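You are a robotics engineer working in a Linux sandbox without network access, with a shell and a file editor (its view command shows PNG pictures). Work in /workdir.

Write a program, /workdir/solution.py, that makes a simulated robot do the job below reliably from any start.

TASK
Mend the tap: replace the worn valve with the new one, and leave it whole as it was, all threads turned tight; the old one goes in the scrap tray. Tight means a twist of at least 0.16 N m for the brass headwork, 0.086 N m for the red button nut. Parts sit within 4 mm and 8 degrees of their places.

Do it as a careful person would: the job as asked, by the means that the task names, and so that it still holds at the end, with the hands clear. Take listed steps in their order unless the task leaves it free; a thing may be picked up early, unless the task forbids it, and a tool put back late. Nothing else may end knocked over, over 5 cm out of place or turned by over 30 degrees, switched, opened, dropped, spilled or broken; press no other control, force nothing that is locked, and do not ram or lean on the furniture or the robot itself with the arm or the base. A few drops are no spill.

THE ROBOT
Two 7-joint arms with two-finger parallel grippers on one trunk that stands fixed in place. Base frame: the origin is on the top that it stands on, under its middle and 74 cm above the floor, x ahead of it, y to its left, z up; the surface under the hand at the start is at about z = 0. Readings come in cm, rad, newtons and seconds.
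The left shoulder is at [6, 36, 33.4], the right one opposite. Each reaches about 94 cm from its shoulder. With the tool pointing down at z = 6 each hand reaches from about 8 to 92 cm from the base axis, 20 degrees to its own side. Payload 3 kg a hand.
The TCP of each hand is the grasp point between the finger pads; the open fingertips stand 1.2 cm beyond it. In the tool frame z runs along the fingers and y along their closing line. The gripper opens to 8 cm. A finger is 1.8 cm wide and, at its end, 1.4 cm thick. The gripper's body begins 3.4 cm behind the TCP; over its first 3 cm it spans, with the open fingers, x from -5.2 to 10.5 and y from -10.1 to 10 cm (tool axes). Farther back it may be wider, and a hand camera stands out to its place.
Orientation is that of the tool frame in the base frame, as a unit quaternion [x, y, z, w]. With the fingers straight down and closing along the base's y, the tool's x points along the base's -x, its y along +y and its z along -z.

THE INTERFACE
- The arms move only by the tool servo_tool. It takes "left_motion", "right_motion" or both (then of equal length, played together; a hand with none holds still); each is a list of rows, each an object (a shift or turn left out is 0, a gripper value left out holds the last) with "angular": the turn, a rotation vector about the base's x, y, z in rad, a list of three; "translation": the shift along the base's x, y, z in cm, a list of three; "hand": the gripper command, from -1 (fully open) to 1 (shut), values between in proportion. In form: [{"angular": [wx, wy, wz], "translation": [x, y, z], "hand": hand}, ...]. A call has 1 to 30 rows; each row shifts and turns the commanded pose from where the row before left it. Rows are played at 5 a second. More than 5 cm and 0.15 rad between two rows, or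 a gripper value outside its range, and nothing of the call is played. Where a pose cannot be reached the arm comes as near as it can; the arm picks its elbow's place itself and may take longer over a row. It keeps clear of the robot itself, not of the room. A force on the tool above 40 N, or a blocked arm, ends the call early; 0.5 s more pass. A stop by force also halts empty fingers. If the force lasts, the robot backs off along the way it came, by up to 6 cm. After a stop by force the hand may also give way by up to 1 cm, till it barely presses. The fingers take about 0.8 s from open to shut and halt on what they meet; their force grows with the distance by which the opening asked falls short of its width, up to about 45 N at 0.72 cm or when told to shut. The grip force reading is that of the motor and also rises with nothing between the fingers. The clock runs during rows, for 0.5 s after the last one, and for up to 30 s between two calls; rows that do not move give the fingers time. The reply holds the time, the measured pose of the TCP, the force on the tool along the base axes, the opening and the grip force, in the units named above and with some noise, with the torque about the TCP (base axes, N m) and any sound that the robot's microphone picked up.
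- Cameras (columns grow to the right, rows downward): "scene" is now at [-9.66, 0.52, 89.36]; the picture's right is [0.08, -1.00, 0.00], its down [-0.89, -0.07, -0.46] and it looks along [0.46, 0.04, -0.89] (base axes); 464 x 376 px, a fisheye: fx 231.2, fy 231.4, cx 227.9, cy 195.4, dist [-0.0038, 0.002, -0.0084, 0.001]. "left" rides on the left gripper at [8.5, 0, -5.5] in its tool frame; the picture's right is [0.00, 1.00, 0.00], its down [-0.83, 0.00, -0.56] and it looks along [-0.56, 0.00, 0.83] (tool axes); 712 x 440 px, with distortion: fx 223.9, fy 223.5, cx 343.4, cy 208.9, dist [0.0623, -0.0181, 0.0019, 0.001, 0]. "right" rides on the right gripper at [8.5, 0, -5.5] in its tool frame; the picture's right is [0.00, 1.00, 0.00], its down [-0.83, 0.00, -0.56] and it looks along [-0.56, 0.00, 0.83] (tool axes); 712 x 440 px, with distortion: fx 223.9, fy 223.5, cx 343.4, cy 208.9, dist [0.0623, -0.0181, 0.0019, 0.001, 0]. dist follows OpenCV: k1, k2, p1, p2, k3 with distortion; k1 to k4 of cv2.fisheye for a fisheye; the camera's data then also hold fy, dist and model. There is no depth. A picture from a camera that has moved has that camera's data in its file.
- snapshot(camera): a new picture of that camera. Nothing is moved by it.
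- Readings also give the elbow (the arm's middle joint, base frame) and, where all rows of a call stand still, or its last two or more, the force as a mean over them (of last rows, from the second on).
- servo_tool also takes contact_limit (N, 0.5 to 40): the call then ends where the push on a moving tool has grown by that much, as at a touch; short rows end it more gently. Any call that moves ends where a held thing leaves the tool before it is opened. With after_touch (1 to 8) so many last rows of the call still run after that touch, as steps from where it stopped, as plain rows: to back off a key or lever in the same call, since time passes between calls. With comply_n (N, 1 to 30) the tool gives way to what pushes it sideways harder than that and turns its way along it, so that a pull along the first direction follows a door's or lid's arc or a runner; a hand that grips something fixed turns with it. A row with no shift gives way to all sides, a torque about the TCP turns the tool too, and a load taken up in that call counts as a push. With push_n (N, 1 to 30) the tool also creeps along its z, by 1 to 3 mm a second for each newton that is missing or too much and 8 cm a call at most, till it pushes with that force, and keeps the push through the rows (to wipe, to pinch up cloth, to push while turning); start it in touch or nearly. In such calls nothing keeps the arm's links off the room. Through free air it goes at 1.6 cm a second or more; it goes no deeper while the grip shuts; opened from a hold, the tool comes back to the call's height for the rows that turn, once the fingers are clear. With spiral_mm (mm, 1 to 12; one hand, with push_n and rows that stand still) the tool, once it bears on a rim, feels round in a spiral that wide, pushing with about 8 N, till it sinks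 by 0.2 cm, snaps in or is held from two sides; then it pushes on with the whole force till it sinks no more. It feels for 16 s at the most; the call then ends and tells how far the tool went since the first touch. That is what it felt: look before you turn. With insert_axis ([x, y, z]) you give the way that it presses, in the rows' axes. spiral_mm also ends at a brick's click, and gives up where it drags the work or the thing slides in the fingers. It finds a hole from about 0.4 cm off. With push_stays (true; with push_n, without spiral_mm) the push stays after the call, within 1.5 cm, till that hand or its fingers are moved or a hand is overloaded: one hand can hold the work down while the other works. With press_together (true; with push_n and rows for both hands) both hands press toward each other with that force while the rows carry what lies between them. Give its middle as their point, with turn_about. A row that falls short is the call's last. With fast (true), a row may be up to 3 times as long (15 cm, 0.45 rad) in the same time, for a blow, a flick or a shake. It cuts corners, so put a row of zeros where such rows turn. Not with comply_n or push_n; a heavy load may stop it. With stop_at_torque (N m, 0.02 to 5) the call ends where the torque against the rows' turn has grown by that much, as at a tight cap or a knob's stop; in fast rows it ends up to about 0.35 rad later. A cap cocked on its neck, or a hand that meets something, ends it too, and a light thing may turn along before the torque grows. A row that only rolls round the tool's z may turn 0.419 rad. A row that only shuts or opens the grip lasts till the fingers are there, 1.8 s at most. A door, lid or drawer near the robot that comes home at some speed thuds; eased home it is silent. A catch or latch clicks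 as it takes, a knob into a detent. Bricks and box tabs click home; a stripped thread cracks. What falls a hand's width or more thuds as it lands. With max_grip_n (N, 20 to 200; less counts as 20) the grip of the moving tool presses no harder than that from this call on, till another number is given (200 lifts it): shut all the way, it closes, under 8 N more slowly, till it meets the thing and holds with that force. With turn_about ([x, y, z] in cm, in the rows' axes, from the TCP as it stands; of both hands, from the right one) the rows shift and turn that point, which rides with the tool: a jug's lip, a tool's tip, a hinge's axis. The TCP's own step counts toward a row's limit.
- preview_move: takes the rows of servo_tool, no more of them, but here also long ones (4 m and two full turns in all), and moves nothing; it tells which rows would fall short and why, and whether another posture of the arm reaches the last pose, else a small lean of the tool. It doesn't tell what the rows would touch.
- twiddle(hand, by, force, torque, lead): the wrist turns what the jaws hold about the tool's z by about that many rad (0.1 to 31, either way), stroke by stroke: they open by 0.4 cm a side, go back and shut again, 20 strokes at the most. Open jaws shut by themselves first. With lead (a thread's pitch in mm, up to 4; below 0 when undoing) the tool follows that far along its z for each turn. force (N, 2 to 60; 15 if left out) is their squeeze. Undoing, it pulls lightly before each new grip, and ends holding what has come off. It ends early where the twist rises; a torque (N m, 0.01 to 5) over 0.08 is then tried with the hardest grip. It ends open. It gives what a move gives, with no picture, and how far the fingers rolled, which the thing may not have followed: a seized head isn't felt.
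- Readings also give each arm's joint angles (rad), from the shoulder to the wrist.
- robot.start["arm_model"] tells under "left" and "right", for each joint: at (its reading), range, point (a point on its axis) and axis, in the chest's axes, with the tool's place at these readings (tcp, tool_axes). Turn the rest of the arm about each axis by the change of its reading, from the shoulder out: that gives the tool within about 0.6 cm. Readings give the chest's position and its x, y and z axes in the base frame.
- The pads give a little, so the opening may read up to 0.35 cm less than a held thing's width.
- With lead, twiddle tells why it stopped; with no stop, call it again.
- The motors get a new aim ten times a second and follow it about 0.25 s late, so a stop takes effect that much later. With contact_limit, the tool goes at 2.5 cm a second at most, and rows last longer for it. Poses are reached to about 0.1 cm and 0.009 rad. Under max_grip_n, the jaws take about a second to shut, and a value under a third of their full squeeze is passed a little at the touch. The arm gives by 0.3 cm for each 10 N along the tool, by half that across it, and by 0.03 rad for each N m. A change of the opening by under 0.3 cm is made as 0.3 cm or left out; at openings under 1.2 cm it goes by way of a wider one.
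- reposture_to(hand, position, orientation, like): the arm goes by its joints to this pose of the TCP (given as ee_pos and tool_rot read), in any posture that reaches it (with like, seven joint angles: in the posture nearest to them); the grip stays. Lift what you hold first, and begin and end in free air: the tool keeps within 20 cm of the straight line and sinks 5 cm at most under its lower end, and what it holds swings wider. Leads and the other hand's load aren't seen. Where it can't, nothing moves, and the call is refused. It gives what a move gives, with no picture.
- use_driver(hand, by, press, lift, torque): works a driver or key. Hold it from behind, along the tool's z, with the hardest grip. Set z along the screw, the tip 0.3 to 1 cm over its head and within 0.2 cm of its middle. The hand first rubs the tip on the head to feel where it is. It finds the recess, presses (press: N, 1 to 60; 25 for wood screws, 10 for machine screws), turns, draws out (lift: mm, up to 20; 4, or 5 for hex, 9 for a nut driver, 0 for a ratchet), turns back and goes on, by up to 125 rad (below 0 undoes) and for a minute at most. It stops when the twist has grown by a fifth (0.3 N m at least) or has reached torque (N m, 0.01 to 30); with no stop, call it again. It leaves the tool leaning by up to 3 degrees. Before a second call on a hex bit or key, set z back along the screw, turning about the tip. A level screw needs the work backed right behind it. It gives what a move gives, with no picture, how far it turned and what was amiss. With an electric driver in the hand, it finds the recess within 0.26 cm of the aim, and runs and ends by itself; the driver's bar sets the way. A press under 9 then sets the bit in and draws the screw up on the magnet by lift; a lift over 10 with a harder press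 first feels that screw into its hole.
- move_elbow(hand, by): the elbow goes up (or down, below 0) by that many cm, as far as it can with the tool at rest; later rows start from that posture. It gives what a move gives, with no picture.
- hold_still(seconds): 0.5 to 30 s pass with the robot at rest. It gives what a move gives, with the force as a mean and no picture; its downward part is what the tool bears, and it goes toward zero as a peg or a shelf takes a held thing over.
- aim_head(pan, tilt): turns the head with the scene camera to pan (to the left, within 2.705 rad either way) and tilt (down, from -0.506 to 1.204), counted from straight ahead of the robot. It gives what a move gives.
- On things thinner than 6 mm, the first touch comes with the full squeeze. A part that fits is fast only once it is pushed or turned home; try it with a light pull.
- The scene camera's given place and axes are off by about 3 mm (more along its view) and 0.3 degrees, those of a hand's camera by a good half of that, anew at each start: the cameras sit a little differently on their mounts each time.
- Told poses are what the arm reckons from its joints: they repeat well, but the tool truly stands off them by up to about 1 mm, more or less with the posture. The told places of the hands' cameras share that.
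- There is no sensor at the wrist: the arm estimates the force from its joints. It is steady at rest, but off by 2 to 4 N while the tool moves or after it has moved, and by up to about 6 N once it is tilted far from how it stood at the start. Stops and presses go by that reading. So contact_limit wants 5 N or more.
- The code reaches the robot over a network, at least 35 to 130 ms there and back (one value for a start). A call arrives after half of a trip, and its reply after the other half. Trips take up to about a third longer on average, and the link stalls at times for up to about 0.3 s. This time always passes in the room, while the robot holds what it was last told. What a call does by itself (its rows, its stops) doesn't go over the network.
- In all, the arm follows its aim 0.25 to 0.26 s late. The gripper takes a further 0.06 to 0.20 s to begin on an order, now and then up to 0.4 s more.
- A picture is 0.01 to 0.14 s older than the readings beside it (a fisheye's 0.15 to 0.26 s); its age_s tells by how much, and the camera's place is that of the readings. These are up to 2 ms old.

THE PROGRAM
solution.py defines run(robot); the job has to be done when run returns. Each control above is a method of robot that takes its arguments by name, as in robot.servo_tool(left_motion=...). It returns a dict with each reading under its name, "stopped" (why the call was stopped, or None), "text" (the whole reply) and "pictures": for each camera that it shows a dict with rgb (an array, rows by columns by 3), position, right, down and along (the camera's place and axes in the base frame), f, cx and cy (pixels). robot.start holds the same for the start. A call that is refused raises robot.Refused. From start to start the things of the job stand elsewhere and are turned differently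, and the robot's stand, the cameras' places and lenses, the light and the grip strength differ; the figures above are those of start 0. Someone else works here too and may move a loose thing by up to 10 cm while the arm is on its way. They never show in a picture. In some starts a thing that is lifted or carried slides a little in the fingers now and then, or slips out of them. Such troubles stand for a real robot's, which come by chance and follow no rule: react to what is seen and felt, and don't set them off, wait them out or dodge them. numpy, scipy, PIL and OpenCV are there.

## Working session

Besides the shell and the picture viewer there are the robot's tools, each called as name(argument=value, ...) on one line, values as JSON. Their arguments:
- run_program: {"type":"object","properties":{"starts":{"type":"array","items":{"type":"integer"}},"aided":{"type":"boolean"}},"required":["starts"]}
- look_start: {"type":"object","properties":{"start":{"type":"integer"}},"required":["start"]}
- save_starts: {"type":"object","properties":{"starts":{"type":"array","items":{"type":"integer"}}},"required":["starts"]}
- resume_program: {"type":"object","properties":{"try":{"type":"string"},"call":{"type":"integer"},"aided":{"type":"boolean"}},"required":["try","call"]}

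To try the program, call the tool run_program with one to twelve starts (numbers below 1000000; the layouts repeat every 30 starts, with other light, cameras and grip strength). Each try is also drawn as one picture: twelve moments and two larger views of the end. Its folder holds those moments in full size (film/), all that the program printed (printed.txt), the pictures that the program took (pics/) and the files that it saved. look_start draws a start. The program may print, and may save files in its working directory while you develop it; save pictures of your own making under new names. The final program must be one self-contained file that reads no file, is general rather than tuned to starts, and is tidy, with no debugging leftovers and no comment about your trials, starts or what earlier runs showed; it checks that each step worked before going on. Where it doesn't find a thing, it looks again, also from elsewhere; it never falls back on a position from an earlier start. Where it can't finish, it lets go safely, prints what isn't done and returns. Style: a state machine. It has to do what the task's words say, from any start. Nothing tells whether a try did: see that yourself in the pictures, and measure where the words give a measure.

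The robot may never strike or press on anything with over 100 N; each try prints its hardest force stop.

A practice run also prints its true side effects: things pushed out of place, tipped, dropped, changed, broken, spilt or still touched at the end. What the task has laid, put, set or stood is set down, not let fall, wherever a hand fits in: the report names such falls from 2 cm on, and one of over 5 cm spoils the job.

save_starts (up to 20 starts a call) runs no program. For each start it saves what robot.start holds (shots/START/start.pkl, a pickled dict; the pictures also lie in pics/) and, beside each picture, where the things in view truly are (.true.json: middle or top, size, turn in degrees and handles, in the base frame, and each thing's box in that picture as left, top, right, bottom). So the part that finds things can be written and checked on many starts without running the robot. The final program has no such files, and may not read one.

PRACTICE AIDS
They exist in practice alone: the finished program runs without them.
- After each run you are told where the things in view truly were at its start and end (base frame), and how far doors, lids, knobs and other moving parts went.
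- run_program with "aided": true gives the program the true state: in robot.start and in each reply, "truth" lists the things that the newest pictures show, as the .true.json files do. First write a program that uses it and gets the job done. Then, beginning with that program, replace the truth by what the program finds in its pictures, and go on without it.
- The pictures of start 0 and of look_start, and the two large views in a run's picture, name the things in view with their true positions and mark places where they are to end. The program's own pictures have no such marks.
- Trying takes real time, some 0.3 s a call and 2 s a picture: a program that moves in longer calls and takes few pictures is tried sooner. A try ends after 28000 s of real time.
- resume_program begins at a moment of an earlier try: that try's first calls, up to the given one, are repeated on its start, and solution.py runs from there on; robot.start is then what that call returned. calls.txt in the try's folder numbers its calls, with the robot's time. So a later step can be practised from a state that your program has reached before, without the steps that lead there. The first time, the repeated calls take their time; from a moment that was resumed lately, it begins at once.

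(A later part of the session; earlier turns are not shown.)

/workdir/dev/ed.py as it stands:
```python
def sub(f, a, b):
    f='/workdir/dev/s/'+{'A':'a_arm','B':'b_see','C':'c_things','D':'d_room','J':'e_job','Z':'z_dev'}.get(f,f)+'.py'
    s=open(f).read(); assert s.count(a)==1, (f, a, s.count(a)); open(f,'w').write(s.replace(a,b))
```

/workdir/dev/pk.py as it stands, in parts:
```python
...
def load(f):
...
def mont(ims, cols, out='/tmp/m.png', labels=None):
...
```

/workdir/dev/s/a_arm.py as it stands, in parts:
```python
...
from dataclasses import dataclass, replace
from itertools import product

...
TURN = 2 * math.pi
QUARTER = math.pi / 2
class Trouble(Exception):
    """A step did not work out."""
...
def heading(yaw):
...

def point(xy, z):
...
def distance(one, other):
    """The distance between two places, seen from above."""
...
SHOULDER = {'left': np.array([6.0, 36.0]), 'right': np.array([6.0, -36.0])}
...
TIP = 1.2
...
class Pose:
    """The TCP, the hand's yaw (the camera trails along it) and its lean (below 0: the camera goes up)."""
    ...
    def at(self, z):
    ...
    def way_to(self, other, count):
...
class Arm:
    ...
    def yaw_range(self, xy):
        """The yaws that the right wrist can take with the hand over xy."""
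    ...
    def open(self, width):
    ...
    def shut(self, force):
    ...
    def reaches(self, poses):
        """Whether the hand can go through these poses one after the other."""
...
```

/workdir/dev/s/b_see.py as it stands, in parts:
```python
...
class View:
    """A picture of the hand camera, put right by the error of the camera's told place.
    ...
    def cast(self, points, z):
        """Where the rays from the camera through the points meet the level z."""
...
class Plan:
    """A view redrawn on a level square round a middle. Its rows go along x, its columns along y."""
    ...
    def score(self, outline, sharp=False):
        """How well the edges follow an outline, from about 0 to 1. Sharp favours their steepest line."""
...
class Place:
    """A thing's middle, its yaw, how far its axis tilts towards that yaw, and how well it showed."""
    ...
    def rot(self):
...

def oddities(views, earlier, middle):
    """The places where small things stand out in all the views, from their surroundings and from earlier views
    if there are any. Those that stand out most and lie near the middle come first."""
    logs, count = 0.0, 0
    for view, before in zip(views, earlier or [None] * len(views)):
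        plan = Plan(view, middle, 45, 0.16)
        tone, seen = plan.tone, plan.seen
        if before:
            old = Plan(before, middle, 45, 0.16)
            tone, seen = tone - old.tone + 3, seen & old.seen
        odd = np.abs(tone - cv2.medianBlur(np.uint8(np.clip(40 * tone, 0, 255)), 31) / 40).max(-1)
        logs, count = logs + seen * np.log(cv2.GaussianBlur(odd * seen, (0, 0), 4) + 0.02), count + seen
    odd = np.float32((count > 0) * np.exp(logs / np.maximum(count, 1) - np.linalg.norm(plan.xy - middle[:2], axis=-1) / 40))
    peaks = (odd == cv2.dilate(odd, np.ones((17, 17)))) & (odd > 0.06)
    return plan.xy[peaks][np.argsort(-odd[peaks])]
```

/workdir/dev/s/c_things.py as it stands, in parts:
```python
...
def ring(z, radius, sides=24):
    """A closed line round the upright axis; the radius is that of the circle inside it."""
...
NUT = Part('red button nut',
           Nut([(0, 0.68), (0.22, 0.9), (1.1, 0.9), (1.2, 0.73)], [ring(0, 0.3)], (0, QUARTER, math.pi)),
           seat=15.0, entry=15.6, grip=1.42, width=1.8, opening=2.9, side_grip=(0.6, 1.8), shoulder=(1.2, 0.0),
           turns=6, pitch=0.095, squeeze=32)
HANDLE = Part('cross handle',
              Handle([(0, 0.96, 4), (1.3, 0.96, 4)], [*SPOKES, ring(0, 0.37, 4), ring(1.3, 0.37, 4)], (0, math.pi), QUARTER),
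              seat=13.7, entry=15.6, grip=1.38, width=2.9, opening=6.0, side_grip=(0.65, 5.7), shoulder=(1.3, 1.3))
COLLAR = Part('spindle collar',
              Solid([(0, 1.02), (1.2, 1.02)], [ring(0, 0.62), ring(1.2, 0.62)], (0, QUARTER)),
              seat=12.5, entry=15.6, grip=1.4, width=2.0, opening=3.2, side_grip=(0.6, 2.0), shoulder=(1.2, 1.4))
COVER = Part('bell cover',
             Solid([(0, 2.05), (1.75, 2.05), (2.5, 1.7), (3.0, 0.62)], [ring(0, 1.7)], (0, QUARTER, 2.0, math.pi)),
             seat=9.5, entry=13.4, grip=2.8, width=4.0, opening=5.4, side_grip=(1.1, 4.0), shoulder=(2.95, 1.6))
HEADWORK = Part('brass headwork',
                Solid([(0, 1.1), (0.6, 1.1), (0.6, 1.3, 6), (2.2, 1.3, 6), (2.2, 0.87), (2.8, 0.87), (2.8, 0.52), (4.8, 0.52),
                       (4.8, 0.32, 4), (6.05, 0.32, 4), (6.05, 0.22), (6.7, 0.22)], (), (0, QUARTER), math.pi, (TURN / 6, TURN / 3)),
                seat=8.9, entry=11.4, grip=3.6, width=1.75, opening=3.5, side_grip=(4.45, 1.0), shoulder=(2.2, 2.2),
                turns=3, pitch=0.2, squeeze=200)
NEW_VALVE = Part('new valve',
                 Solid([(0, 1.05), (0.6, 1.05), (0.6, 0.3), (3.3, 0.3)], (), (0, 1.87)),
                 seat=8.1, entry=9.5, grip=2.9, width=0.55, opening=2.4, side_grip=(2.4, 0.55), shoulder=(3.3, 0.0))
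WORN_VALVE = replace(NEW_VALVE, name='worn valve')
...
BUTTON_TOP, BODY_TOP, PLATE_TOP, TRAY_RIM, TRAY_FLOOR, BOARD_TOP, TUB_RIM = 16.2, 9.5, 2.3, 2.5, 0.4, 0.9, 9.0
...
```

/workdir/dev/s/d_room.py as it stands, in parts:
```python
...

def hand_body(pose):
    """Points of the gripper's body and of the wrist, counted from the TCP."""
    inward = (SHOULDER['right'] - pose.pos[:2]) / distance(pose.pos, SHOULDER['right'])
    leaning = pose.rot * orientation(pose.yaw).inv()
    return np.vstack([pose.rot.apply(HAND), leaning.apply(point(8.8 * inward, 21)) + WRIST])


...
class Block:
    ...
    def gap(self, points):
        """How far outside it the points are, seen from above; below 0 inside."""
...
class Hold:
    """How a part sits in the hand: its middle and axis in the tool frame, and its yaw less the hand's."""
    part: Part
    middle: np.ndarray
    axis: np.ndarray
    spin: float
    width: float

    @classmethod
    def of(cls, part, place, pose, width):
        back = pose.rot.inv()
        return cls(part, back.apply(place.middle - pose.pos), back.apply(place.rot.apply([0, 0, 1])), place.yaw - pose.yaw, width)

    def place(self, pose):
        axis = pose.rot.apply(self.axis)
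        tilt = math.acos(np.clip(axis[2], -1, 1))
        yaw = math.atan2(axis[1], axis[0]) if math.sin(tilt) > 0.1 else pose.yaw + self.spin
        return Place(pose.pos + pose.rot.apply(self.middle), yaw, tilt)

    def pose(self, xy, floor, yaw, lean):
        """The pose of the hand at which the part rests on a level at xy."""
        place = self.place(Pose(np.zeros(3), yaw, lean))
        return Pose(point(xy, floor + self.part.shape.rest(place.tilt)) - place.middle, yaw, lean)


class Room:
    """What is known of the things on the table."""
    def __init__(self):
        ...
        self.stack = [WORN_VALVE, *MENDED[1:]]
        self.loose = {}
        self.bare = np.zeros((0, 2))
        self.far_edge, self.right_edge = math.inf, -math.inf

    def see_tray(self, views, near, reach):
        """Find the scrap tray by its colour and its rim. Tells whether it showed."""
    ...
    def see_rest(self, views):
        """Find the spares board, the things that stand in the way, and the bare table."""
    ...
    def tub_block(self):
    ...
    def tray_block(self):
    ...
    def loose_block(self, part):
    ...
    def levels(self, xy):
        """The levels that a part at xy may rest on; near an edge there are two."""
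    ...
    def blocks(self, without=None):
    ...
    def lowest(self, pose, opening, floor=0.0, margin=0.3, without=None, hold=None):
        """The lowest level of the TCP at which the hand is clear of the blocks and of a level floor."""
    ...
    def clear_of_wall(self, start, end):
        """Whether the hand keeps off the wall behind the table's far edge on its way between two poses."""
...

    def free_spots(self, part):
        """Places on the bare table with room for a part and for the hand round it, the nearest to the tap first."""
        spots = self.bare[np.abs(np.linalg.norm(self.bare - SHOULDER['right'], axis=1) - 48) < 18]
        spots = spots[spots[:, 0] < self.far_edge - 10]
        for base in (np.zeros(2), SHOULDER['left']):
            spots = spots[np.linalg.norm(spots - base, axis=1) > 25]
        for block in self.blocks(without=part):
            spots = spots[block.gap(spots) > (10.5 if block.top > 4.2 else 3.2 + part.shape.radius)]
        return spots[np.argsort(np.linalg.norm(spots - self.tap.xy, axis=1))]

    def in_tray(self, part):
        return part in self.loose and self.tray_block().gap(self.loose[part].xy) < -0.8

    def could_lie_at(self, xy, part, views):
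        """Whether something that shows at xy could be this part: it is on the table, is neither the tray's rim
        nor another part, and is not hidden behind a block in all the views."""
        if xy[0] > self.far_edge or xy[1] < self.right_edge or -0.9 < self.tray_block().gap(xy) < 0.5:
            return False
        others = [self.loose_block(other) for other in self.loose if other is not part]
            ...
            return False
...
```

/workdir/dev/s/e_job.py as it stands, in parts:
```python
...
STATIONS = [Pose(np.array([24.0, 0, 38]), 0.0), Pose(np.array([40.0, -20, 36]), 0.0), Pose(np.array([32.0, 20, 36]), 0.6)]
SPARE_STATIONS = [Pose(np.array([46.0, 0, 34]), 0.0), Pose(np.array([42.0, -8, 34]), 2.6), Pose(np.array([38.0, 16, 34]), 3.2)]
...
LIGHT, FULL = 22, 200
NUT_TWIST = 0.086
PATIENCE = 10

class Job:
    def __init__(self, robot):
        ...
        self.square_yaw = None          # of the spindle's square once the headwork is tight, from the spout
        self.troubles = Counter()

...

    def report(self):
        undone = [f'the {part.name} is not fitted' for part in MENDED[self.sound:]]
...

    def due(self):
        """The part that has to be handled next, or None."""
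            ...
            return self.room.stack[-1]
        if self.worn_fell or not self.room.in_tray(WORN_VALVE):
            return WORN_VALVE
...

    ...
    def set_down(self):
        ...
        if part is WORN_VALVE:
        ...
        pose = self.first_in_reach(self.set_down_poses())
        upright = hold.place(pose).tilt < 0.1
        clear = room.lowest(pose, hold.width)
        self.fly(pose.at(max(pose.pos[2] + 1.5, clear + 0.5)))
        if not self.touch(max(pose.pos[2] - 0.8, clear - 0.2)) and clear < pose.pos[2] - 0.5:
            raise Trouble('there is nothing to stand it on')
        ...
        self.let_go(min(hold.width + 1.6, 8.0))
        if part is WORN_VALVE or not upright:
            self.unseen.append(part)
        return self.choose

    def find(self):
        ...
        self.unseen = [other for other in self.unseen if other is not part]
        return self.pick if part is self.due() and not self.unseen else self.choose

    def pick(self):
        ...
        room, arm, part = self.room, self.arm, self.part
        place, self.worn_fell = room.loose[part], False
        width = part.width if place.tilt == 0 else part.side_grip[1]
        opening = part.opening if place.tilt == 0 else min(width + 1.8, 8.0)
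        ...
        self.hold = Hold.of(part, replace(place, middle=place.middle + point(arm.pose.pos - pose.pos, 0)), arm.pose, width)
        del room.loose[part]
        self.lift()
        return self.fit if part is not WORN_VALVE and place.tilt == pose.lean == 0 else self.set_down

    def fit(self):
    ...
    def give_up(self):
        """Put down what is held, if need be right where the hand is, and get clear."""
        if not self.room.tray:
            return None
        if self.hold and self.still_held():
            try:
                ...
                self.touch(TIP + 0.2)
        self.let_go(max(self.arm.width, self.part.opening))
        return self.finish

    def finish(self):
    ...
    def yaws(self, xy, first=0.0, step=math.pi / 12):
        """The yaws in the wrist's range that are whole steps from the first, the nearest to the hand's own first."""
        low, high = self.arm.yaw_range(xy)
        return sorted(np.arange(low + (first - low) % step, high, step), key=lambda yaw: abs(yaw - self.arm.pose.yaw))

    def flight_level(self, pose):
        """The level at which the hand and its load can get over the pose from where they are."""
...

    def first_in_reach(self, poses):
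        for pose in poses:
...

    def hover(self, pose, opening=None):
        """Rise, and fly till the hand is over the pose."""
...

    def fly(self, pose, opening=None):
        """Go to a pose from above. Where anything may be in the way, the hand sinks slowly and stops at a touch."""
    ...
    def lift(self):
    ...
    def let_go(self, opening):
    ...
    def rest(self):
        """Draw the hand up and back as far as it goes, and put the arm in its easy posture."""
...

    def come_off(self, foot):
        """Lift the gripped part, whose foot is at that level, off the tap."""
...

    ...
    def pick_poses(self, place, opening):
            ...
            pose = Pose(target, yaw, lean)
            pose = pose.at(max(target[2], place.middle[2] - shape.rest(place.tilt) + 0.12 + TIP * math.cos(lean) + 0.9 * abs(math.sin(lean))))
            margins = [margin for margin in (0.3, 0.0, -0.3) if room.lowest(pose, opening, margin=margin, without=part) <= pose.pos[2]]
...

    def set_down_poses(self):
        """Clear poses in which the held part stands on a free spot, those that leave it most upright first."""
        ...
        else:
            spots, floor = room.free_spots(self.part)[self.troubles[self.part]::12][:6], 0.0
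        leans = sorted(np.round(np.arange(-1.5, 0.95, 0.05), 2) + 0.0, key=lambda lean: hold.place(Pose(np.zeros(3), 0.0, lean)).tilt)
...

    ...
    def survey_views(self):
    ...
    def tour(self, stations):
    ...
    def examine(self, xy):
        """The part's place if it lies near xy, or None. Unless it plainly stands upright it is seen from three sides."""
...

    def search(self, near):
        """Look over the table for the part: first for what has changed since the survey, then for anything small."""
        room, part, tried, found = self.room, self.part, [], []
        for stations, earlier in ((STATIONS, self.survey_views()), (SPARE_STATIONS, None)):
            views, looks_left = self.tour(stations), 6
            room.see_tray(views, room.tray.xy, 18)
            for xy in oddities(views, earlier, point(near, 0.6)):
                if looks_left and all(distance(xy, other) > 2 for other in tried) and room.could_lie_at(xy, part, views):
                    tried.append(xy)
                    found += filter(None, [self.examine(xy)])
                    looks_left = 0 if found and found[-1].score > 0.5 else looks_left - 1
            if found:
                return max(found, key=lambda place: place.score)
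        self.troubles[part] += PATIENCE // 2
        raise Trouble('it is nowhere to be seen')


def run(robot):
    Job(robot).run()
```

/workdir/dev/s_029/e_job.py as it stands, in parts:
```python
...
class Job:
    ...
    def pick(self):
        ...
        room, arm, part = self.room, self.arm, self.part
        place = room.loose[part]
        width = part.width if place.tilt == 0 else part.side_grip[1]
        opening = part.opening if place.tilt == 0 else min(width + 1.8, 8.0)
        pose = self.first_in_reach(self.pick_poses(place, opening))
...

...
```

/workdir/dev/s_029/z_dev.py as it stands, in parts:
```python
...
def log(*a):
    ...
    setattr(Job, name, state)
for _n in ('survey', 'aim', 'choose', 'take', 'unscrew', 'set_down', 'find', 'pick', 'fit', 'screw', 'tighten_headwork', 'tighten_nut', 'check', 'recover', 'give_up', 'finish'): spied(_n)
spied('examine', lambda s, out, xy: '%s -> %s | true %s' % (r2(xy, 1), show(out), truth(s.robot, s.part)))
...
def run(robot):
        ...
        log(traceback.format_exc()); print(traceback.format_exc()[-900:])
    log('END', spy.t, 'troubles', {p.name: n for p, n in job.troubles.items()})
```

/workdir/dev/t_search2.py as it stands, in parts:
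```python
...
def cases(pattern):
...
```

```bash
cd /workdir; sed -n 1,25p dev/t_search.py; cat > /tmp/t1.py <<'E'
exec(open('/workdir/dev/t_search2.py').read())
for p in ('029*','030*','031*'):
    print(p,[(c['run'][4:].replace('start',''),c['key']) for c,*_ in cases(p)])
E
time python3 /tmp/t1.py
```

```text
exec(open('/workdir/dev/base.py').read())
import pickle
from multiprocessing import Pool
def cam(st): return st.pos+st.rot.apply([8.5,0,-5.5])
def tours(run):
    fs=sorted(glob.glob(R+run+'/*.pk')); pos=[pickle.load(open(f,'rb'))['pic']['position'] for f in fs]; out=[]
    for i in range(3,len(fs)-2):
        if all(np.linalg.norm(pos[i+k]-cam(STATIONS[k]))<1.5 for k in range(3)): out.append((run,fs[:3],fs[i:i+3],fs[i+3:i+12]))
    return out
def one(job):
    run,sv,fs,later=job
    ds=[load(f) for f in fs]; err=ds[0]['error']; key=fs[0].split('_')[-1][:-3]; part=PARTS[key]
    views=[View(d['pic'],err) for d in ds]; earlier=[View(load(f)['pic'],err) for f in sv]
    room=Room(); room.tap=Place(*ds[0]['tap']); room.see_rest(earlier); room.see_tray(earlier,[35,0],45); room.see_tray(views,room.tray.xy,18)
    K=ds[-1]['known']; order=['nut','handle','collar','cover','headwork','valve']
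    for k in order:
        t=K.get(TRUE[k])
        if k!=key and t and t['centre'][2]<5: room.loose[PARTS[k]]=Place(np.array(t['centre'],float)); 
    room.stack=[p for p in room.stack if p not in room.loose and p is not part]
    t=K.get(TRUE[key] if key!='valve' else 'worn valve')
    if not t or t['centre'][2]>5: return None
    true=np.array(t['centre'][:2]); near=true+np.random.default_rng(1).normal(0,5,2)
    rows=[]
    for i,(view,before) in enumerate(zip(views,earlier)):
        spots=[xy for xy in oddities(view,before,point(near,0.6),45) if room.could_lie_at(xy,part,view)]
029* [('36', 'nut')]
030* [('31', 'handle'), ('31', 'collar'), ('31', 'headwork'), ('31', 'headwork'), ('37', 'collar'), ('37', 'cover'), ('38', 'handle'), ('38', 'collar'), ('38', 'cover'), ('38', 'headwork'), ('38', 'headwork'), ('42', 'collar'), ('42', 'cover'), ('42', 'headwork'), ('42', 'headwork'), ('47', 'handle'), ('47', 'collar'), ('47', 'cover'), ('47', 'headwork'), ('47', 'headwork')]
031* [('31', 'collar'), ('31', 'headwork'), ('31', 'headwork'), ('34', 'cover'), ('34', 'cover'), ('34', 'cover'), ('34', 'cover'), ('37', 'handle'), ('38', 'valve'), ('42', 'handle'), ('42', 'handle'), ('42', 'handle'), ('53', 'cover'), ('53', 'valve'), ('53', 'cover')]
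real	1m6.705s
user	2m1.268s
sys	0m1.670s
```

```bash
cd /workdir; cat > /tmp/t2.py <<'E'
exec(open('/workdir/dev/t_search2.py').read())
def standing_out(tone):
    return np.abs(tone - cv2.medianBlur(np.uint8(np.clip(40 * tone, 0, 255)), 31) / 40).max(-1)
def odd2(views, earlier, middle, tap, mode):
    logs, count = 0.0, 0
    column=np.vstack([ring(z,r) for z,r in ((2.3,2.3),(16.4,3.3))])+point(tap,0)
    for view, before in zip(views, earlier or [None] * len(views)):
        plan = Plan(view, middle, 45, 0.16)
        seen=np.uint8(plan.seen)
        if mode>=1: cv2.fillConvexPoly(seen, cv2.convexHull(np.int32((view.cast(column, plan.z)-plan.corner)/plan.cell)[:,::-1].copy()),0)
        old = Plan(before, middle, 45, 0.16); seen=(seen>0)&old.seen
        odd=standing_out(plan.tone-old.tone+3)
        if mode>=2: odd=np.minimum(odd,standing_out(plan.tone))
        logs, count = logs + seen * np.log(cv2.GaussianBlur(odd * seen, (0, 0), 4) + 0.02), count + seen
    odd = np.float32((count > 0) * np.exp(logs / np.maximum(count, 1)))
    peaks = (odd == cv2.dilate(odd, np.ones((17, 17)))) & (odd > 0.06)
    return plan.xy[peaks], odd[peaks], count[peaks]
rng=np.random.default_rng(0); done=set()
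for p in ('029*','030*','031*'):
  for c,room,part,views,old,true in cases(p):
    k=(c['run'],c['key'],tuple(true))
    if k in done: continue
    done.add(k); near=true+rng.normal(0,4,2); s='%s %-8s z%.1f t%3s'%(c['run'].replace('start',''),c['key'],c['t']['centre'][2],c['t'].get('tilt'))
    for mode in (0,1,2):
        xy,v,n=odd2(views,old,point(near,0.6),room.tap.xy,mode)
        w=v*np.exp(-np.linalg.norm(xy-near,axis=1)/40); o=np.argsort(-w); xy,v,w,n=xy[o],v[o],w[o],n[o]
        ok=np.array([room.could_lie_at(q,part,views) for q in xy]); d=np.linalg.norm(xy-true,axis=1)
        good=ok&(d<3.2); bad=ok&(d>=4.5)
        i=np.argmax(good); j=np.argmax(bad)
        s+=' | '+('%.2f e%.1f'%(w[i],d[i]) if good.any() else '   -     ')+(' f%.2f n%d'%(w[j],n[j]) if bad.any() else ' f-   ')
    print(s)
E
time python3 /tmp/t2.py
```

```text
029_36 nut      z0.6 t  0 | 0.44 e0.2 f0.43 n2 | 0.44 e0.2 f0.43 n2 | 0.43 e0.2 f0.42 n2
030_31 handle   z0.7 t  0 | 0.31 e0.3 f0.11 n2 | 0.31 e0.3 f0.08 n1 | 0.30 e0.3 f0.08 n1
030_31 collar   z0.6 t  0 | 0.67 e0.2 f0.13 n2 | 0.67 e0.2 f0.06 n1 | 0.64 e0.2 f0.05 n1
030_31 headwork z1.3 t 90 | 0.61 e1.7 f0.08 n2 | 0.61 e1.7 f0.04 n1 | 0.61 e1.7 f0.04 n1
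030_37 collar   z1.0 t 90 | 0.60 e0.2 f0.13 n2 | 0.60 e0.2 f0.07 n2 | 0.59 e0.2 f0.07 n2
030_37 cover    z2.6 t 85 |    -      f0.44 n3 |    -      f0.44 n3 |    -      f0.43 n3
030_38 handle   z0.7 t180 | 0.26 e0.4 f0.08 n2 | 0.26 e0.4 f0.08 n2 | 0.25 e0.8 f0.08 n2
030_38 collar   z0.6 t180 | 0.63 e0.1 f0.09 n3 | 0.63 e0.1 f0.07 n2 | 0.63 e0.1 f0.07 n2
030_38 cover    z1.5 t180 | 0.54 e1.4 f0.16 n3 | 0.54 e1.4 f0.07 n2 | 0.53 e1.4 f0.40 n1
030_38 headwork z1.3 t 90 | 0.71 e2.0 f0.56 n2 | 0.71 e2.0 f0.56 n2 | 0.70 e2.0 f0.16 n1
030_42 collar   z1.0 t 90 | 0.50 e0.4 f0.19 n1 | 0.50 e0.4 f0.05 n1 | 0.50 e0.4 f0.05 n1
030_42 cover    z1.5 t  0 | 0.45 e0.6 f0.11 n2 | 0.45 e0.6 f0.06 n1 | 0.44 e0.6 f0.04 n1
030_42 headwork z2.5 t 62 | 0.98 e1.3 f0.08 n2 | 0.98 e1.3 f0.07 n1 | 0.88 e1.9 f0.05 n1
030_47 handle   z0.7 t  0 | 0.37 e0.1 f0.10 n3 | 0.37 e0.1 f0.06 n3 | 0.36 e0.1 f0.05 n3
030_47 collar   z0.6 t180 | 0.56 e0.1 f0.09 n3 | 0.56 e0.1 f0.05 n2 | 0.55 e0.1 f0.05 n2
030_47 cover    z2.0 t 92 | 0.36 e0.7 f0.20 n1 | 0.36 e0.7 f0.20 n1 | 0.35 e0.8 f0.19 n1
030_47 headwork z1.3 t 90 | 1.01 e2.0 f0.21 n1 | 1.01 e2.0 f0.21 n1 | 0.80 e2.0 f0.19 n1
031_31 collar   z1.0 t 90 | 0.50 e0.5 f0.07 n1 | 0.50 e0.5 f0.07 n1 | 0.49 e0.5 f0.04 n1
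031_31 headwork z1.0 t103 | 0.83 e2.2 f0.09 n1 | 0.83 e2.2 f0.09 n1 | 0.81 e2.2 f0.09 n1
031_34 cover    z2.2 t 21 |    -      f0.18 n3 |    -      f0.05 n1 |    -      f0.05 n1
031_37 handle   z0.7 t180 | 0.26 e0.2 f0.15 n2 | 0.26 e0.2 f0.05 n1 | 0.25 e0.2 f0.05 n1
031_38 valve    z0.7 t107 | 0.72 e1.1 f0.16 n3 | 0.72 e1.1 f0.06 n1 | 0.69 e1.1 f0.06 n1
031_42 handle   z1.9 t 44 | 0.42 e1.4 f0.43 n1 | 0.42 e1.4 f0.05 n1 | 0.39 e1.4 f0.05 n1
031_42 handle   z1.9 t 30 | 0.38 e1.5 f0.52 n1 | 0.38 e1.5 f0.45 n2 | 0.31 e1.5 f0.42 n2
031_53 cover    z1.5 t  0 | 0.13 e0.8 f0.27 n1 | 0.13 e0.8 f0.04 n1 | 0.12 e0.8 f0.06 n1
031_53 valve    z2.1 t  0 | 0.70 e0.3 f0.77 n2 | 0.70 e0.3 f0.77 n2 | 0.67 e0.3 f0.75 n2
031_53 cover    z1.5 t180 | 0.16 e2.3 f0.33 n1 | 0.16 e2.3 f0.33 n1 | 0.14 e2.1 f0.32 n1
real	0m36.560s
user	0m35.762s
sys	0m2.629s
```

```bash
cd /workdir; cat > /tmp/t3.py <<'E'
exec(open('/workdir/dev/base.py').read())
import pickle
last=None
for f in sorted(glob.glob(R+'031_start34/*.pk')):
    d=pickle.load(open(f,'rb')); t={t['name']:t for t in d['truth'] or []}
    w=t.get('worn valve'); tr=[v for k,v in t.items() if 'tray' in k]
    s=(w and (w['centre'],w.get('tilt')), tr and tr[0]['centre'])
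    if w and s!=last: print(f[-22:],s); last=s
E
python3 /tmp/t3.py; ls runs | sed 's/.*start//' | sort -n | uniq | tr '\n' ' '; echo; for r in runs/*; do ls $r/003_survey* >/dev/null 2>&1 && echo $(( ${r##*start} % 30 )); done | sort -n | uniq | tr '\n' ' '; ls shots | head -40 | tr '\n' ' '
```

```text
rt34/079_find_valve.pk (([25.6, -12.3, 2.1], 0), [23.7, -16.5, 1.3])
4/082_find_headwork.pk (([23.0, -18.8, 2.1], 0), [23.7, -16.5, 1.3])
rt34/100_find_cover.pk (([23.0, -18.8, 2.1], 0), [])
rt34/101_find_cover.pk (([23.0, -18.8, 2.1], 0), [23.7, -16.5, 1.3])
rt34/111_find_cover.pk (([23.0, -18.8, 2.1], 0), [])
rt34/116_find_cover.pk (([23.0, -18.8, 2.1], 0), [23.7, -16.5, 1.3])
rt34/120_find_cover.pk (([23.0, -18.8, 2.1], 0), [])
rt34/121_find_cover.pk (([23.0, -18.8, 2.1], 0), [23.7, -16.5, 1.3])
0 1 2 3 5 7 8 10 14 17 18 23 26 28 29 31 32 33 34 35 36 37 38 40 41 42 44 47 53 56 59 
0 1 2 3 4 5 6 7 8 10 11 12 14 17 18 23 26 28 29 0 1 10 11 12 13 14 15 16 17 18 19 2 20 21 22 23 24 25 26 27 28 29 3 4 5 6 7 8 9 
```

```bash
cd /workdir; cp -r dev/s dev/s_031; cat > /tmp/e.py <<'E'
exec(open('/workdir/dev/ed.py').read())
# things
sub('C',"(), (0, QUARTER), math.pi, (TURN / 6, TURN / 3)),","(), (0, QUARTER, 1.8), math.pi, (TURN / 6, TURN / 3)),")
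# seeing
sub('B','''def oddities(views, earlier, middle):
    """The places where small things stand out in all the views, from their surroundings and from earlier views
    if there are any. Those that stand out most and lie near the middle come first."""
''','''def oddities(views, earlier, middle, screen):
    """The places where small things stand out in all the views, from their surroundings and from earlier views
    if there are any. Those that stand out most and lie near the middle come first. What lies behind the
    screen, a cloud of points, does not count."""
''')
sub('B','''        tone, seen = plan.tone, plan.seen
        if before:''','''        hull = cv2.convexHull(np.int32((view.cast(screen, plan.z) - plan.corner) / plan.cell))
        tone, seen = plan.tone, plan.seen & (cv2.fillConvexPoly(np.zeros(plan.seen.shape, np.uint8), hull, 1).T == 0)
        if before:''')
sub('B',"(odd > 0.06)","(odd > 0.08)")
# room
sub('D','''    spin: float
    width: float

    @classmethod
    def of(cls, part, place, pose, width):
        back = pose.rot.inv()
        return cls(part, back.apply(place.middle - pose.pos), back.apply(place.rot.apply([0, 0, 1])), place.yaw - pose.yaw, width)
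''','''    spin: float
    width: float
    doubt: float    # how much lower than this it may hang, if it was gripped anyhow

    @classmethod
    def of(cls, part, place, pose, width, doubt=0.0):
        middle, axis = pose.rot.inv().apply([place.middle - pose.pos, place.rot.apply([0, 0, 1])])
        return cls(part, middle, axis, place.yaw - pose.yaw, width, doubt)
''')
sub('D','''        self.loose = {}
''','''        self.loose = {}
        self.failed = []    # where grips have been tried since the last one that worked
''')
a=open('/workdir/dev/s/d_room.py').read(); i=a.index('    def free_spots'); j=a.index('    def in_tray')
sub('D',a[i:j],'''    def free_spots(self, part):
        """Places on the bare table with room for a part and for the hand round it; roomy ones near the tap first."""
        spots = self.bare
        to_tap, to_right, to_left, to_trunk = (np.linalg.norm(spots - xy, axis=1)
                                               for xy in (self.tap.xy, SHOULDER['right'], SHOULDER['left'], 0))
        spare = np.min([to_right - 30, 66 - to_right, to_left - 25, to_trunk - 25, self.far_edge - 10 - spots[:, 0],
                        *(block.gap(spots) - (10.5 if block.top > 4.2 else 3.2 + part.shape.radius)
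                          for block in self.blocks(without=part))], 0)
        return spots[spare > 0][np.argsort((to_tap - 4 * np.minimum(spare, 3))[spare > 0])]

    def tap_points(self):
        """Points round the whole tap."""
        return np.vstack([ring(PLATE_TOP, 2.3), ring(BUTTON_TOP, 3.3)]) + point(self.tap.xy, 0)

    def failures(self, xy):
        return sum(distance(xy, other) < 1.5 for other in self.failed)

''')
sub('D','''it is on the table, is neither the tray's rim
        nor another part, and is not hidden behind a block in all the views."""
        if xy[0] > self.far_edge or xy[1] < self.right_edge or -0.9 < self.tray_block().gap(xy) < 0.5:
''','''it is on the table, is neither the tray's rim
        nor another part, has not been gripped at in vain, and is not hidden behind a block in all the views."""
        if xy[0] > self.far_edge or xy[1] < self.right_edge or -0.9 < self.tray_block().gap(xy) < 0.5 or self.failures(xy) > 3:
''')
sub('D','''def hand_body(pose):''','''def finger_depth(lean):
    """How far the TCP has to stay over a level for the fingertips to be just clear of it."""
    return 0.12 + TIP * math.cos(lean) + 0.9 * abs(math.sin(lean))


def hand_body(pose):''')
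# job
a=open('/workdir/dev/s/e_job.py').read()
def between(x,y): i=a.index(x); return a[i:a.index(y,i)]
sub('J',"PATIENCE = 10","PATIENCE = 24")
sub('J',between("        self.troubles = Counter()","    def report"),'''        self.tries = Counter()          # how often each part has been looked for or has given trouble

    def run(self):
        state = self.survey
        while state not in (self.finish, self.give_up):
            try:
                state = state()
            except (Trouble, self.robot.Refused) as trouble:
                print(f'{self.part.name}: {trouble}')
                state = self.recover if NEW_VALVE in self.room.loose or self.tries else self.give_up
            self.tries[self.part] += state in (self.find, self.recover)
            if self.tries[self.part] > PATIENCE:
                state = self.give_up
        with suppress(Trouble, self.robot.Refused):
            state()
        self.report()

''')
E
sed -n '/def survey/,/def choose/p' dev/s/e_job.py | head -5
```

```text
    def survey(self):
        """Put the left hand aside and find the tap from above."""
        left = Arm(self.robot, 'left')
        left.move(left.pose.at(46))
        left.move(Pose(np.array([38.0, 50, 46]), 0.0))
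```

```bash
cd /workdir; sed -i 's/self.recover if NEW_VALVE in self.room.loose or self.tries else/self.recover if self.room.tray else/' /tmp/e.py; cat >> /tmp/e.py <<'E'
sub('J',"        if self.worn_fell or not self.room.in_tray(WORN_VALVE):","        if not self.room.in_tray(WORN_VALVE) or self.worn_fell and self.tries[WORN_VALVE] < PATIENCE / 2:")
sub('J','''        upright = hold.place(pose).tilt < 0.1
        clear = room.lowest(pose, hold.width)
        self.fly(pose.at(max(pose.pos[2] + 1.5, clear + 0.5)))
''','''        clear = room.lowest(pose, hold.width)
        self.fly(pose.at(max(pose.pos[2] + hold.doubt + 1.5, clear + 0.5)))
''')
sub('J','''        if part is WORN_VALVE or not upright:
            self.unseen.append(part)
''','''        self.worn_fell &= part is not WORN_VALVE
        if part is WORN_VALVE or hold.doubt or hold.place(pose).tilt > 0.1:
            self.unseen.append(part)
''')
sub('J','''        return self.pick if part is self.due() and not self.unseen else self.choose
''','''        if not place.score or room.failures(place.xy):
            return self.fetch
        return self.pick if part is self.due() and not self.unseen else self.choose
''')
sub('J','''        place, self.worn_fell = room.loose[part], False
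''','''        place = room.loose[part]
        room.failed.append(place.xy)
''')
sub('J','''        del room.loose[part]
        self.lift()
        return self.fit if part is not WORN_VALVE and place.tilt == pose.lean == 0 else self.set_down
''','''        self.take_up()
        return self.fit if part is not WORN_VALVE and place.tilt == pose.lean == 0 else self.set_down

    def fetch(self):
        """Grip the part anyhow, to bring it into the open: it lies askew, or where it cannot be taken properly."""
        room, arm, part = self.room, self.arm, self.part
        room.failed.append(room.loose[part].xy)
        opening = min(max(2 * part.shape.radius, part.shape.height) + 2.2, 8.0)
        pose = self.first_in_reach(self.fetch_poses(opening))
        self.fly(pose, opening)
        arm.shut(LIGHT)
        if arm.width < 0.3:
            raise Trouble('it is not between the fingers')
        standing = Place(pose.pos + [0, 0, part.shape.height / 2 - finger_depth(pose.lean)])
        self.hold = Hold.of(part, standing, pose, 0.55, doubt=3.0)
        self.take_up()
        self.hold.width = arm.width
        return self.set_down
''')
sub('J','''    def come_off(self, foot):''','''    def take_up(self):
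        """Lift the gripped part from where it lay loose."""
        del self.room.loose[self.part]
        self.room.failed.clear()
        self.lift()

    def come_off(self, foot):''')
sub('J','''        if not self.room.tray:
            return None
        if self.hold''','''        if not self.room.tray:
            return
        if self.hold''')
sub('J','''        self.let_go(max(self.arm.width, self.part.opening))
        return self.finish
''','''        self.let_go(max(self.arm.width, self.part.opening))
        self.finish()
''')
sub('J','''        """The yaws in the wrist's range that are whole steps from the first, the nearest to the hand's own first."""
        low, high = self.arm.yaw_range(xy)
        return sorted(np.arange(low + (first - low) % step, high, step), key=lambda yaw: abs(yaw - self.arm.pose.yaw))
''','''        """The yaws in the wrist's range that are whole steps from the first, the easiest to go to first."""
        low, high = self.arm.yaw_range(xy)
        easiest = np.clip(self.arm.pose.yaw, low + 1, high - 1)
        return sorted(np.arange(low + (first - low) % step, high, step), key=lambda yaw: abs(yaw - easiest))
''')
a=open('/workdir/dev/s/e_job.py').read()
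sub('J',between("    def first_in_reach","    def hover"),'''    def in_reach(self, pose):
        start = self.arm.pose
        if not self.room.clear_of_wall(start, pose):
            return False
        level = max(self.flight_level(pose), pose.pos[2])
        over = start.at(max(level, start.pos[2]))
        return self.arm.reaches([over, *over.way_to(pose.at(level), 4), pose.at(pose.pos[2] - 0.3)])

    def first_in_reach(self, poses):
        """The first of the poses that the hand can get to from where it is, or else from rest."""
        from_here, from_rest = tee(poses)
        for pose in filter(self.in_reach, from_here):
            return pose
        self.rest()
        for pose in filter(self.in_reach, from_rest):
            return pose
        raise OutOfReach

''')
sub('A',"from itertools import product","from itertools import product, tee")
sub('J',"place.middle[2] - shape.rest(place.tilt) + 0.12 + TIP * math.cos(lean) + 0.9 * abs(math.sin(lean))))","place.middle[2] - shape.rest(place.tilt) + finger_depth(lean)))")
sub('J','''    def set_down_poses(self):''','''    def fetch_poses(self, opening):
        """Clear poses with a finger on either side of the part: low, straight ones first, turned anew at each try."""
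        room, part = self.room, self.part
        block, ranked = room.loose_block(part), []
        for yaw, lean in product(self.yaws(block.xy), np.round(np.arange(-0.9, 0.6, 0.15), 2) + 0.0):
            pose = Pose(point(block.xy, 0), yaw, lean)
            level = max(room.lowest(pose, opening, without=part) + 0.05, block.top - 3)
            if level < block.top + 0.7:
                ranked.append((level + abs(lean) + 0.2 * math.cos(2 * yaw + 2 * len(room.failed)), pose.at(level)))
        return [pose for _, pose in sorted(ranked, key=lambda entry: entry[0])]

    def set_down_poses(self):''')
sub('J',"room.free_spots(self.part)[self.troubles[self.part]::12][:6]","room.free_spots(self.part)[self.tries[self.part] % 12::12][:6]")
sub('J',between("    def search(self","def run(robot)"),'''    def search(self, near):
        """Look over the table for the part: first for what has changed since the survey, then for anything small.
        A change that looks like no posture of the part may be the part lying askew; such a place has no score."""
        room, part, found = self.room, self.part, []
        for stations, earlier in ((STATIONS, self.survey_views()), (SPARE_STATIONS, None)):
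            views = self.tour(stations)
            room.see_tray(views, room.tray.xy, 18)
            spots = [xy for xy in oddities(views, earlier, point(near, 0.6), room.tap_points()) if room.could_lie_at(xy, part, views)]
            for xy in spots[:4 if earlier else 8]:
                found += filter(None, [self.examine(xy)])
                if found and found[-1].score > 0.5:
                    break
            if found:
                return max(found, key=lambda place: place.score)
            if spots and earlier:
                xy, tilt = min(spots[:3], key=lambda xy: distance(xy, near)), min(part.shape.tilts, key=part.shape.rest)
                return Place(point(xy, room.levels(xy)[-1] + part.shape.rest(tilt)), 0.0, tilt)
        self.tries[part] += PATIENCE // 3
        raise Trouble('it is nowhere to be seen')


''')
sub('Z',"'find', 'pick',","'find', 'pick', 'fetch',")
sub('Z',"job.troubles.items()","job.tries.items()")
E
python3 /tmp/e.py && dev/mk2.sh z_dev.py && grep -n troubles dev/s/*.py
```

```text
1522 /workdir/solution.py
dev/s/z_dev.py:80:    log('END', spy.t, 'troubles', {p.name: n for p, n in job.tries.items()})
```

```bash
cd /workdir; cat > /tmp/e.py <<'E'
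exec(open('/workdir/dev/ed.py').read())
sub('J',"self.tries[WORN_VALVE] < PATIENCE / 2","self.tries[WORN_VALVE] < PATIENCE / 3")
sub('J','''        if not place.score or room.failures(place.xy):
            return self.fetch
        return self.pick if part is self.due() and not self.unseen else self.choose
''','''        if place.score and (self.unseen or part is not self.due()):
            return self.choose
        return self.pick if place.score and not room.failures(place.xy) else self.fetch
''')
E
python3 /tmp/e.py; cat > /tmp/t4.py <<'E'
exec(open('/workdir/dev/base.py').read())
import pickle, os
from multiprocessing import Pool
def prep(run):
    fs=sorted(glob.glob(run+'/*.pk')); ds=[load(f) for f in fs[:3]]; d=pickle.load(open(fs[8],'rb'))
    views=[View(x['pic'],d['error']) for x in ds]
    room=Room(); room.tap=Place(*d['tap']); room.see_rest(views); room.see_tray(views,[35,0],45)
    return int(run.split('start')[1])%30, dict({k:(getattr(room,k) and vars(getattr(room,k))) for k in ('tap','tray','board','tub','leaflet')}), room.far_edge, room.right_edge, room.bare
if __name__=='__main__':
    runs={}
    for r in sorted(glob.glob(R+'0[23]*')):
        if len(glob.glob(r+'/*.pk'))>9 and glob.glob(r+'/003_survey*') and int(r.split('/')[-1][:3])>=25: runs[int(r.split('start')[1])%30]=r
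    old=pickle.load(open('/tmp/rooms.pk','rb')) if os.path.exists('/tmp/rooms.pk') else []
    with Pool(2) as p: pickle.dump(old+p.map(prep,[r for k,r in runs.items() if k not in [o[0] for o in old]]),open('/tmp/rooms.pk','wb'))
E
time python3 /tmp/t4.py
cat > /tmp/t5.py <<'E'
exec(open('/workdir/dev/base.py').read())
import pickle
ims=[];labs=[]
for n,things,far,right,bare in sorted(pickle.load(open('/tmp/rooms.pk','rb')),key=lambda e:e[0]):
    room=Room(); room.bare=bare; room.far_edge=far; room.right_edge=right
    for k,v in things.items(): setattr(room,k,v and Place(**v))
    out=[]
    for part in (NUT,HANDLE,COLLAR,COVER,HEADWORK,NEW_VALVE):
        if part in room.stack: room.stack.remove(part)
        s=room.free_spots(part); out.append(len(s))
        if len(s): room.loose[part]=Place(point(s[0],part.shape.height/2))
    S=2.6; im=np.full((int(80*S),int(110*S),3),40,np.uint8); P=lambda xy:(int((55-xy[1])*S),int((78-xy[0])*S))
    for b in bare: cv2.circle(im,P(b),1,(80,80,80),-1)
    for b in room.blocks():
        c=[b.xy+sx*b.length/2*heading(b.yaw)+sy*b.width/2*heading(b.yaw+QUARTER) for sx,sy in((1,1),(1,-1),(-1,-1),(-1,1))]
        cv2.polylines(im,[np.int32([P(q) for q in c])],True,(0,200,255),1)
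    for p,pl in room.loose.items(): cv2.putText(im,{NUT:'n',HANDLE:'h',COLLAR:'c',COVER:'B',HEADWORK:'W',NEW_VALVE:'v'}[p],P(pl.xy+[-1,1]),0,0.4,(255,255,0),1)
    cv2.circle(im,P([6,-36]),int(36*S),(200,0,0),1); cv2.line(im,P([far,55]),P([far,-55]),(255,0,0),1)
    ims.append(im); labs.append('%d %s'%(n,out))
mont(ims,5,labels=labs)
E
python3 /tmp/t5.py
```

```text
real	1m1.409s
user	1m53.494s
sys	0m1.442s
```

View /tmp/m.png

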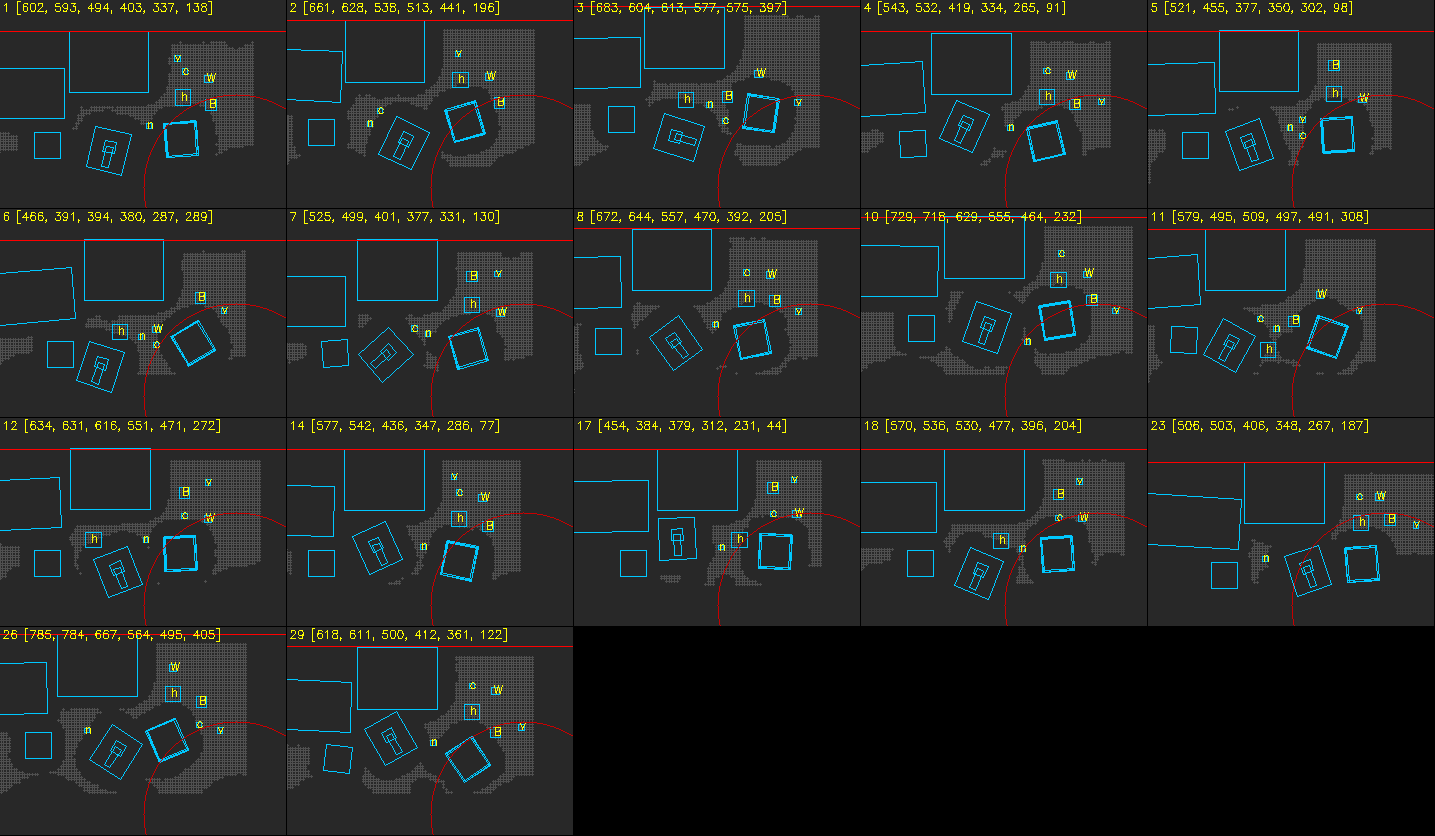

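```bash
cd /workdir; cat > /tmp/e.py <<'E'
exec(open('/workdir/dev/ed.py').read())
sub('D','''        """Places on the bare table with room for a part and for the hand round it; roomy ones near the tap first."""
        spots = self.bare
''','''        """Places on the bare table with room for a part and for the hand round it, and with no way over the tub
        between them and the tap. Roomy ones near the tap come first."""
        spots = self.bare[self.tub_block().gap(np.linspace(self.tap.xy, self.bare, 20)).min(0) > 1] if self.tub else self.bare
''')
sub('D',"to_right - 30,","to_right - 32,")
E
python3 /tmp/e.py; python3 /tmp/t5.py
```

```text
(no output)
```

View /tmp/m.png

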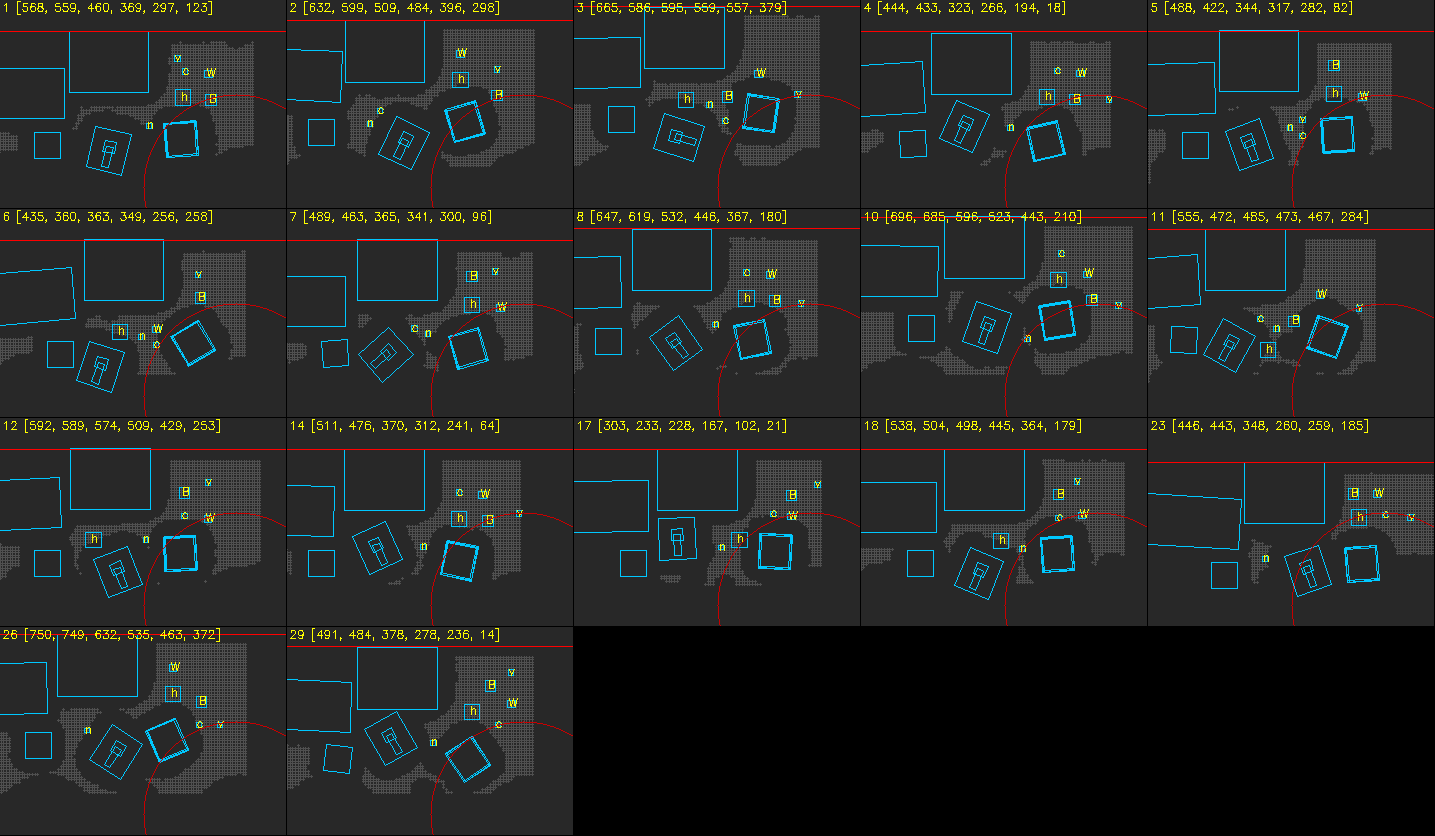

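```bash
cd /workdir; cat > /tmp/e.py <<'E'
exec(open('/workdir/dev/ed.py').read())
a=open('/workdir/dev/s/d_room.py').read(); i=a.index('    def free_spots'); j=a.index('    def tap_points')
sub('D',a[i:j],'''    def free_spots(self, part):
        """Places on the bare table for a part. The best are near the tap, leave room for the hand, are easy to
        reach, and have no way over the tub between them and the tap."""
        spots = self.bare
        to_tap, to_right, to_left, to_trunk = (np.linalg.norm(spots - xy, axis=1)
                                               for xy in (self.tap.xy, SHOULDER['right'], SHOULDER['left'], 0))
        crowding = [(13.5 if block.top > 4.2 else 6.2 + part.shape.radius) - block.gap(spots) for block in self.blocks(without=part)]
        faults = [*crowding, 36 - to_right, to_right - 63, 28 - to_left, 28 - to_trunk, spots[:, 0] + 13 - self.far_edge]
        if self.tub:
            faults.append(4 - self.tub_block().gap(np.linspace(self.tap.xy, spots, 20)).min(0))
        order = np.argsort(to_tap + 2 * np.sum(np.maximum(faults, 0) ** 2, 0))
        return spots[order][np.max(crowding, 0)[order] < 4.5]

''')
E
python3 /tmp/e.py; python3 /tmp/t5.py
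```

```text
(no output)
```

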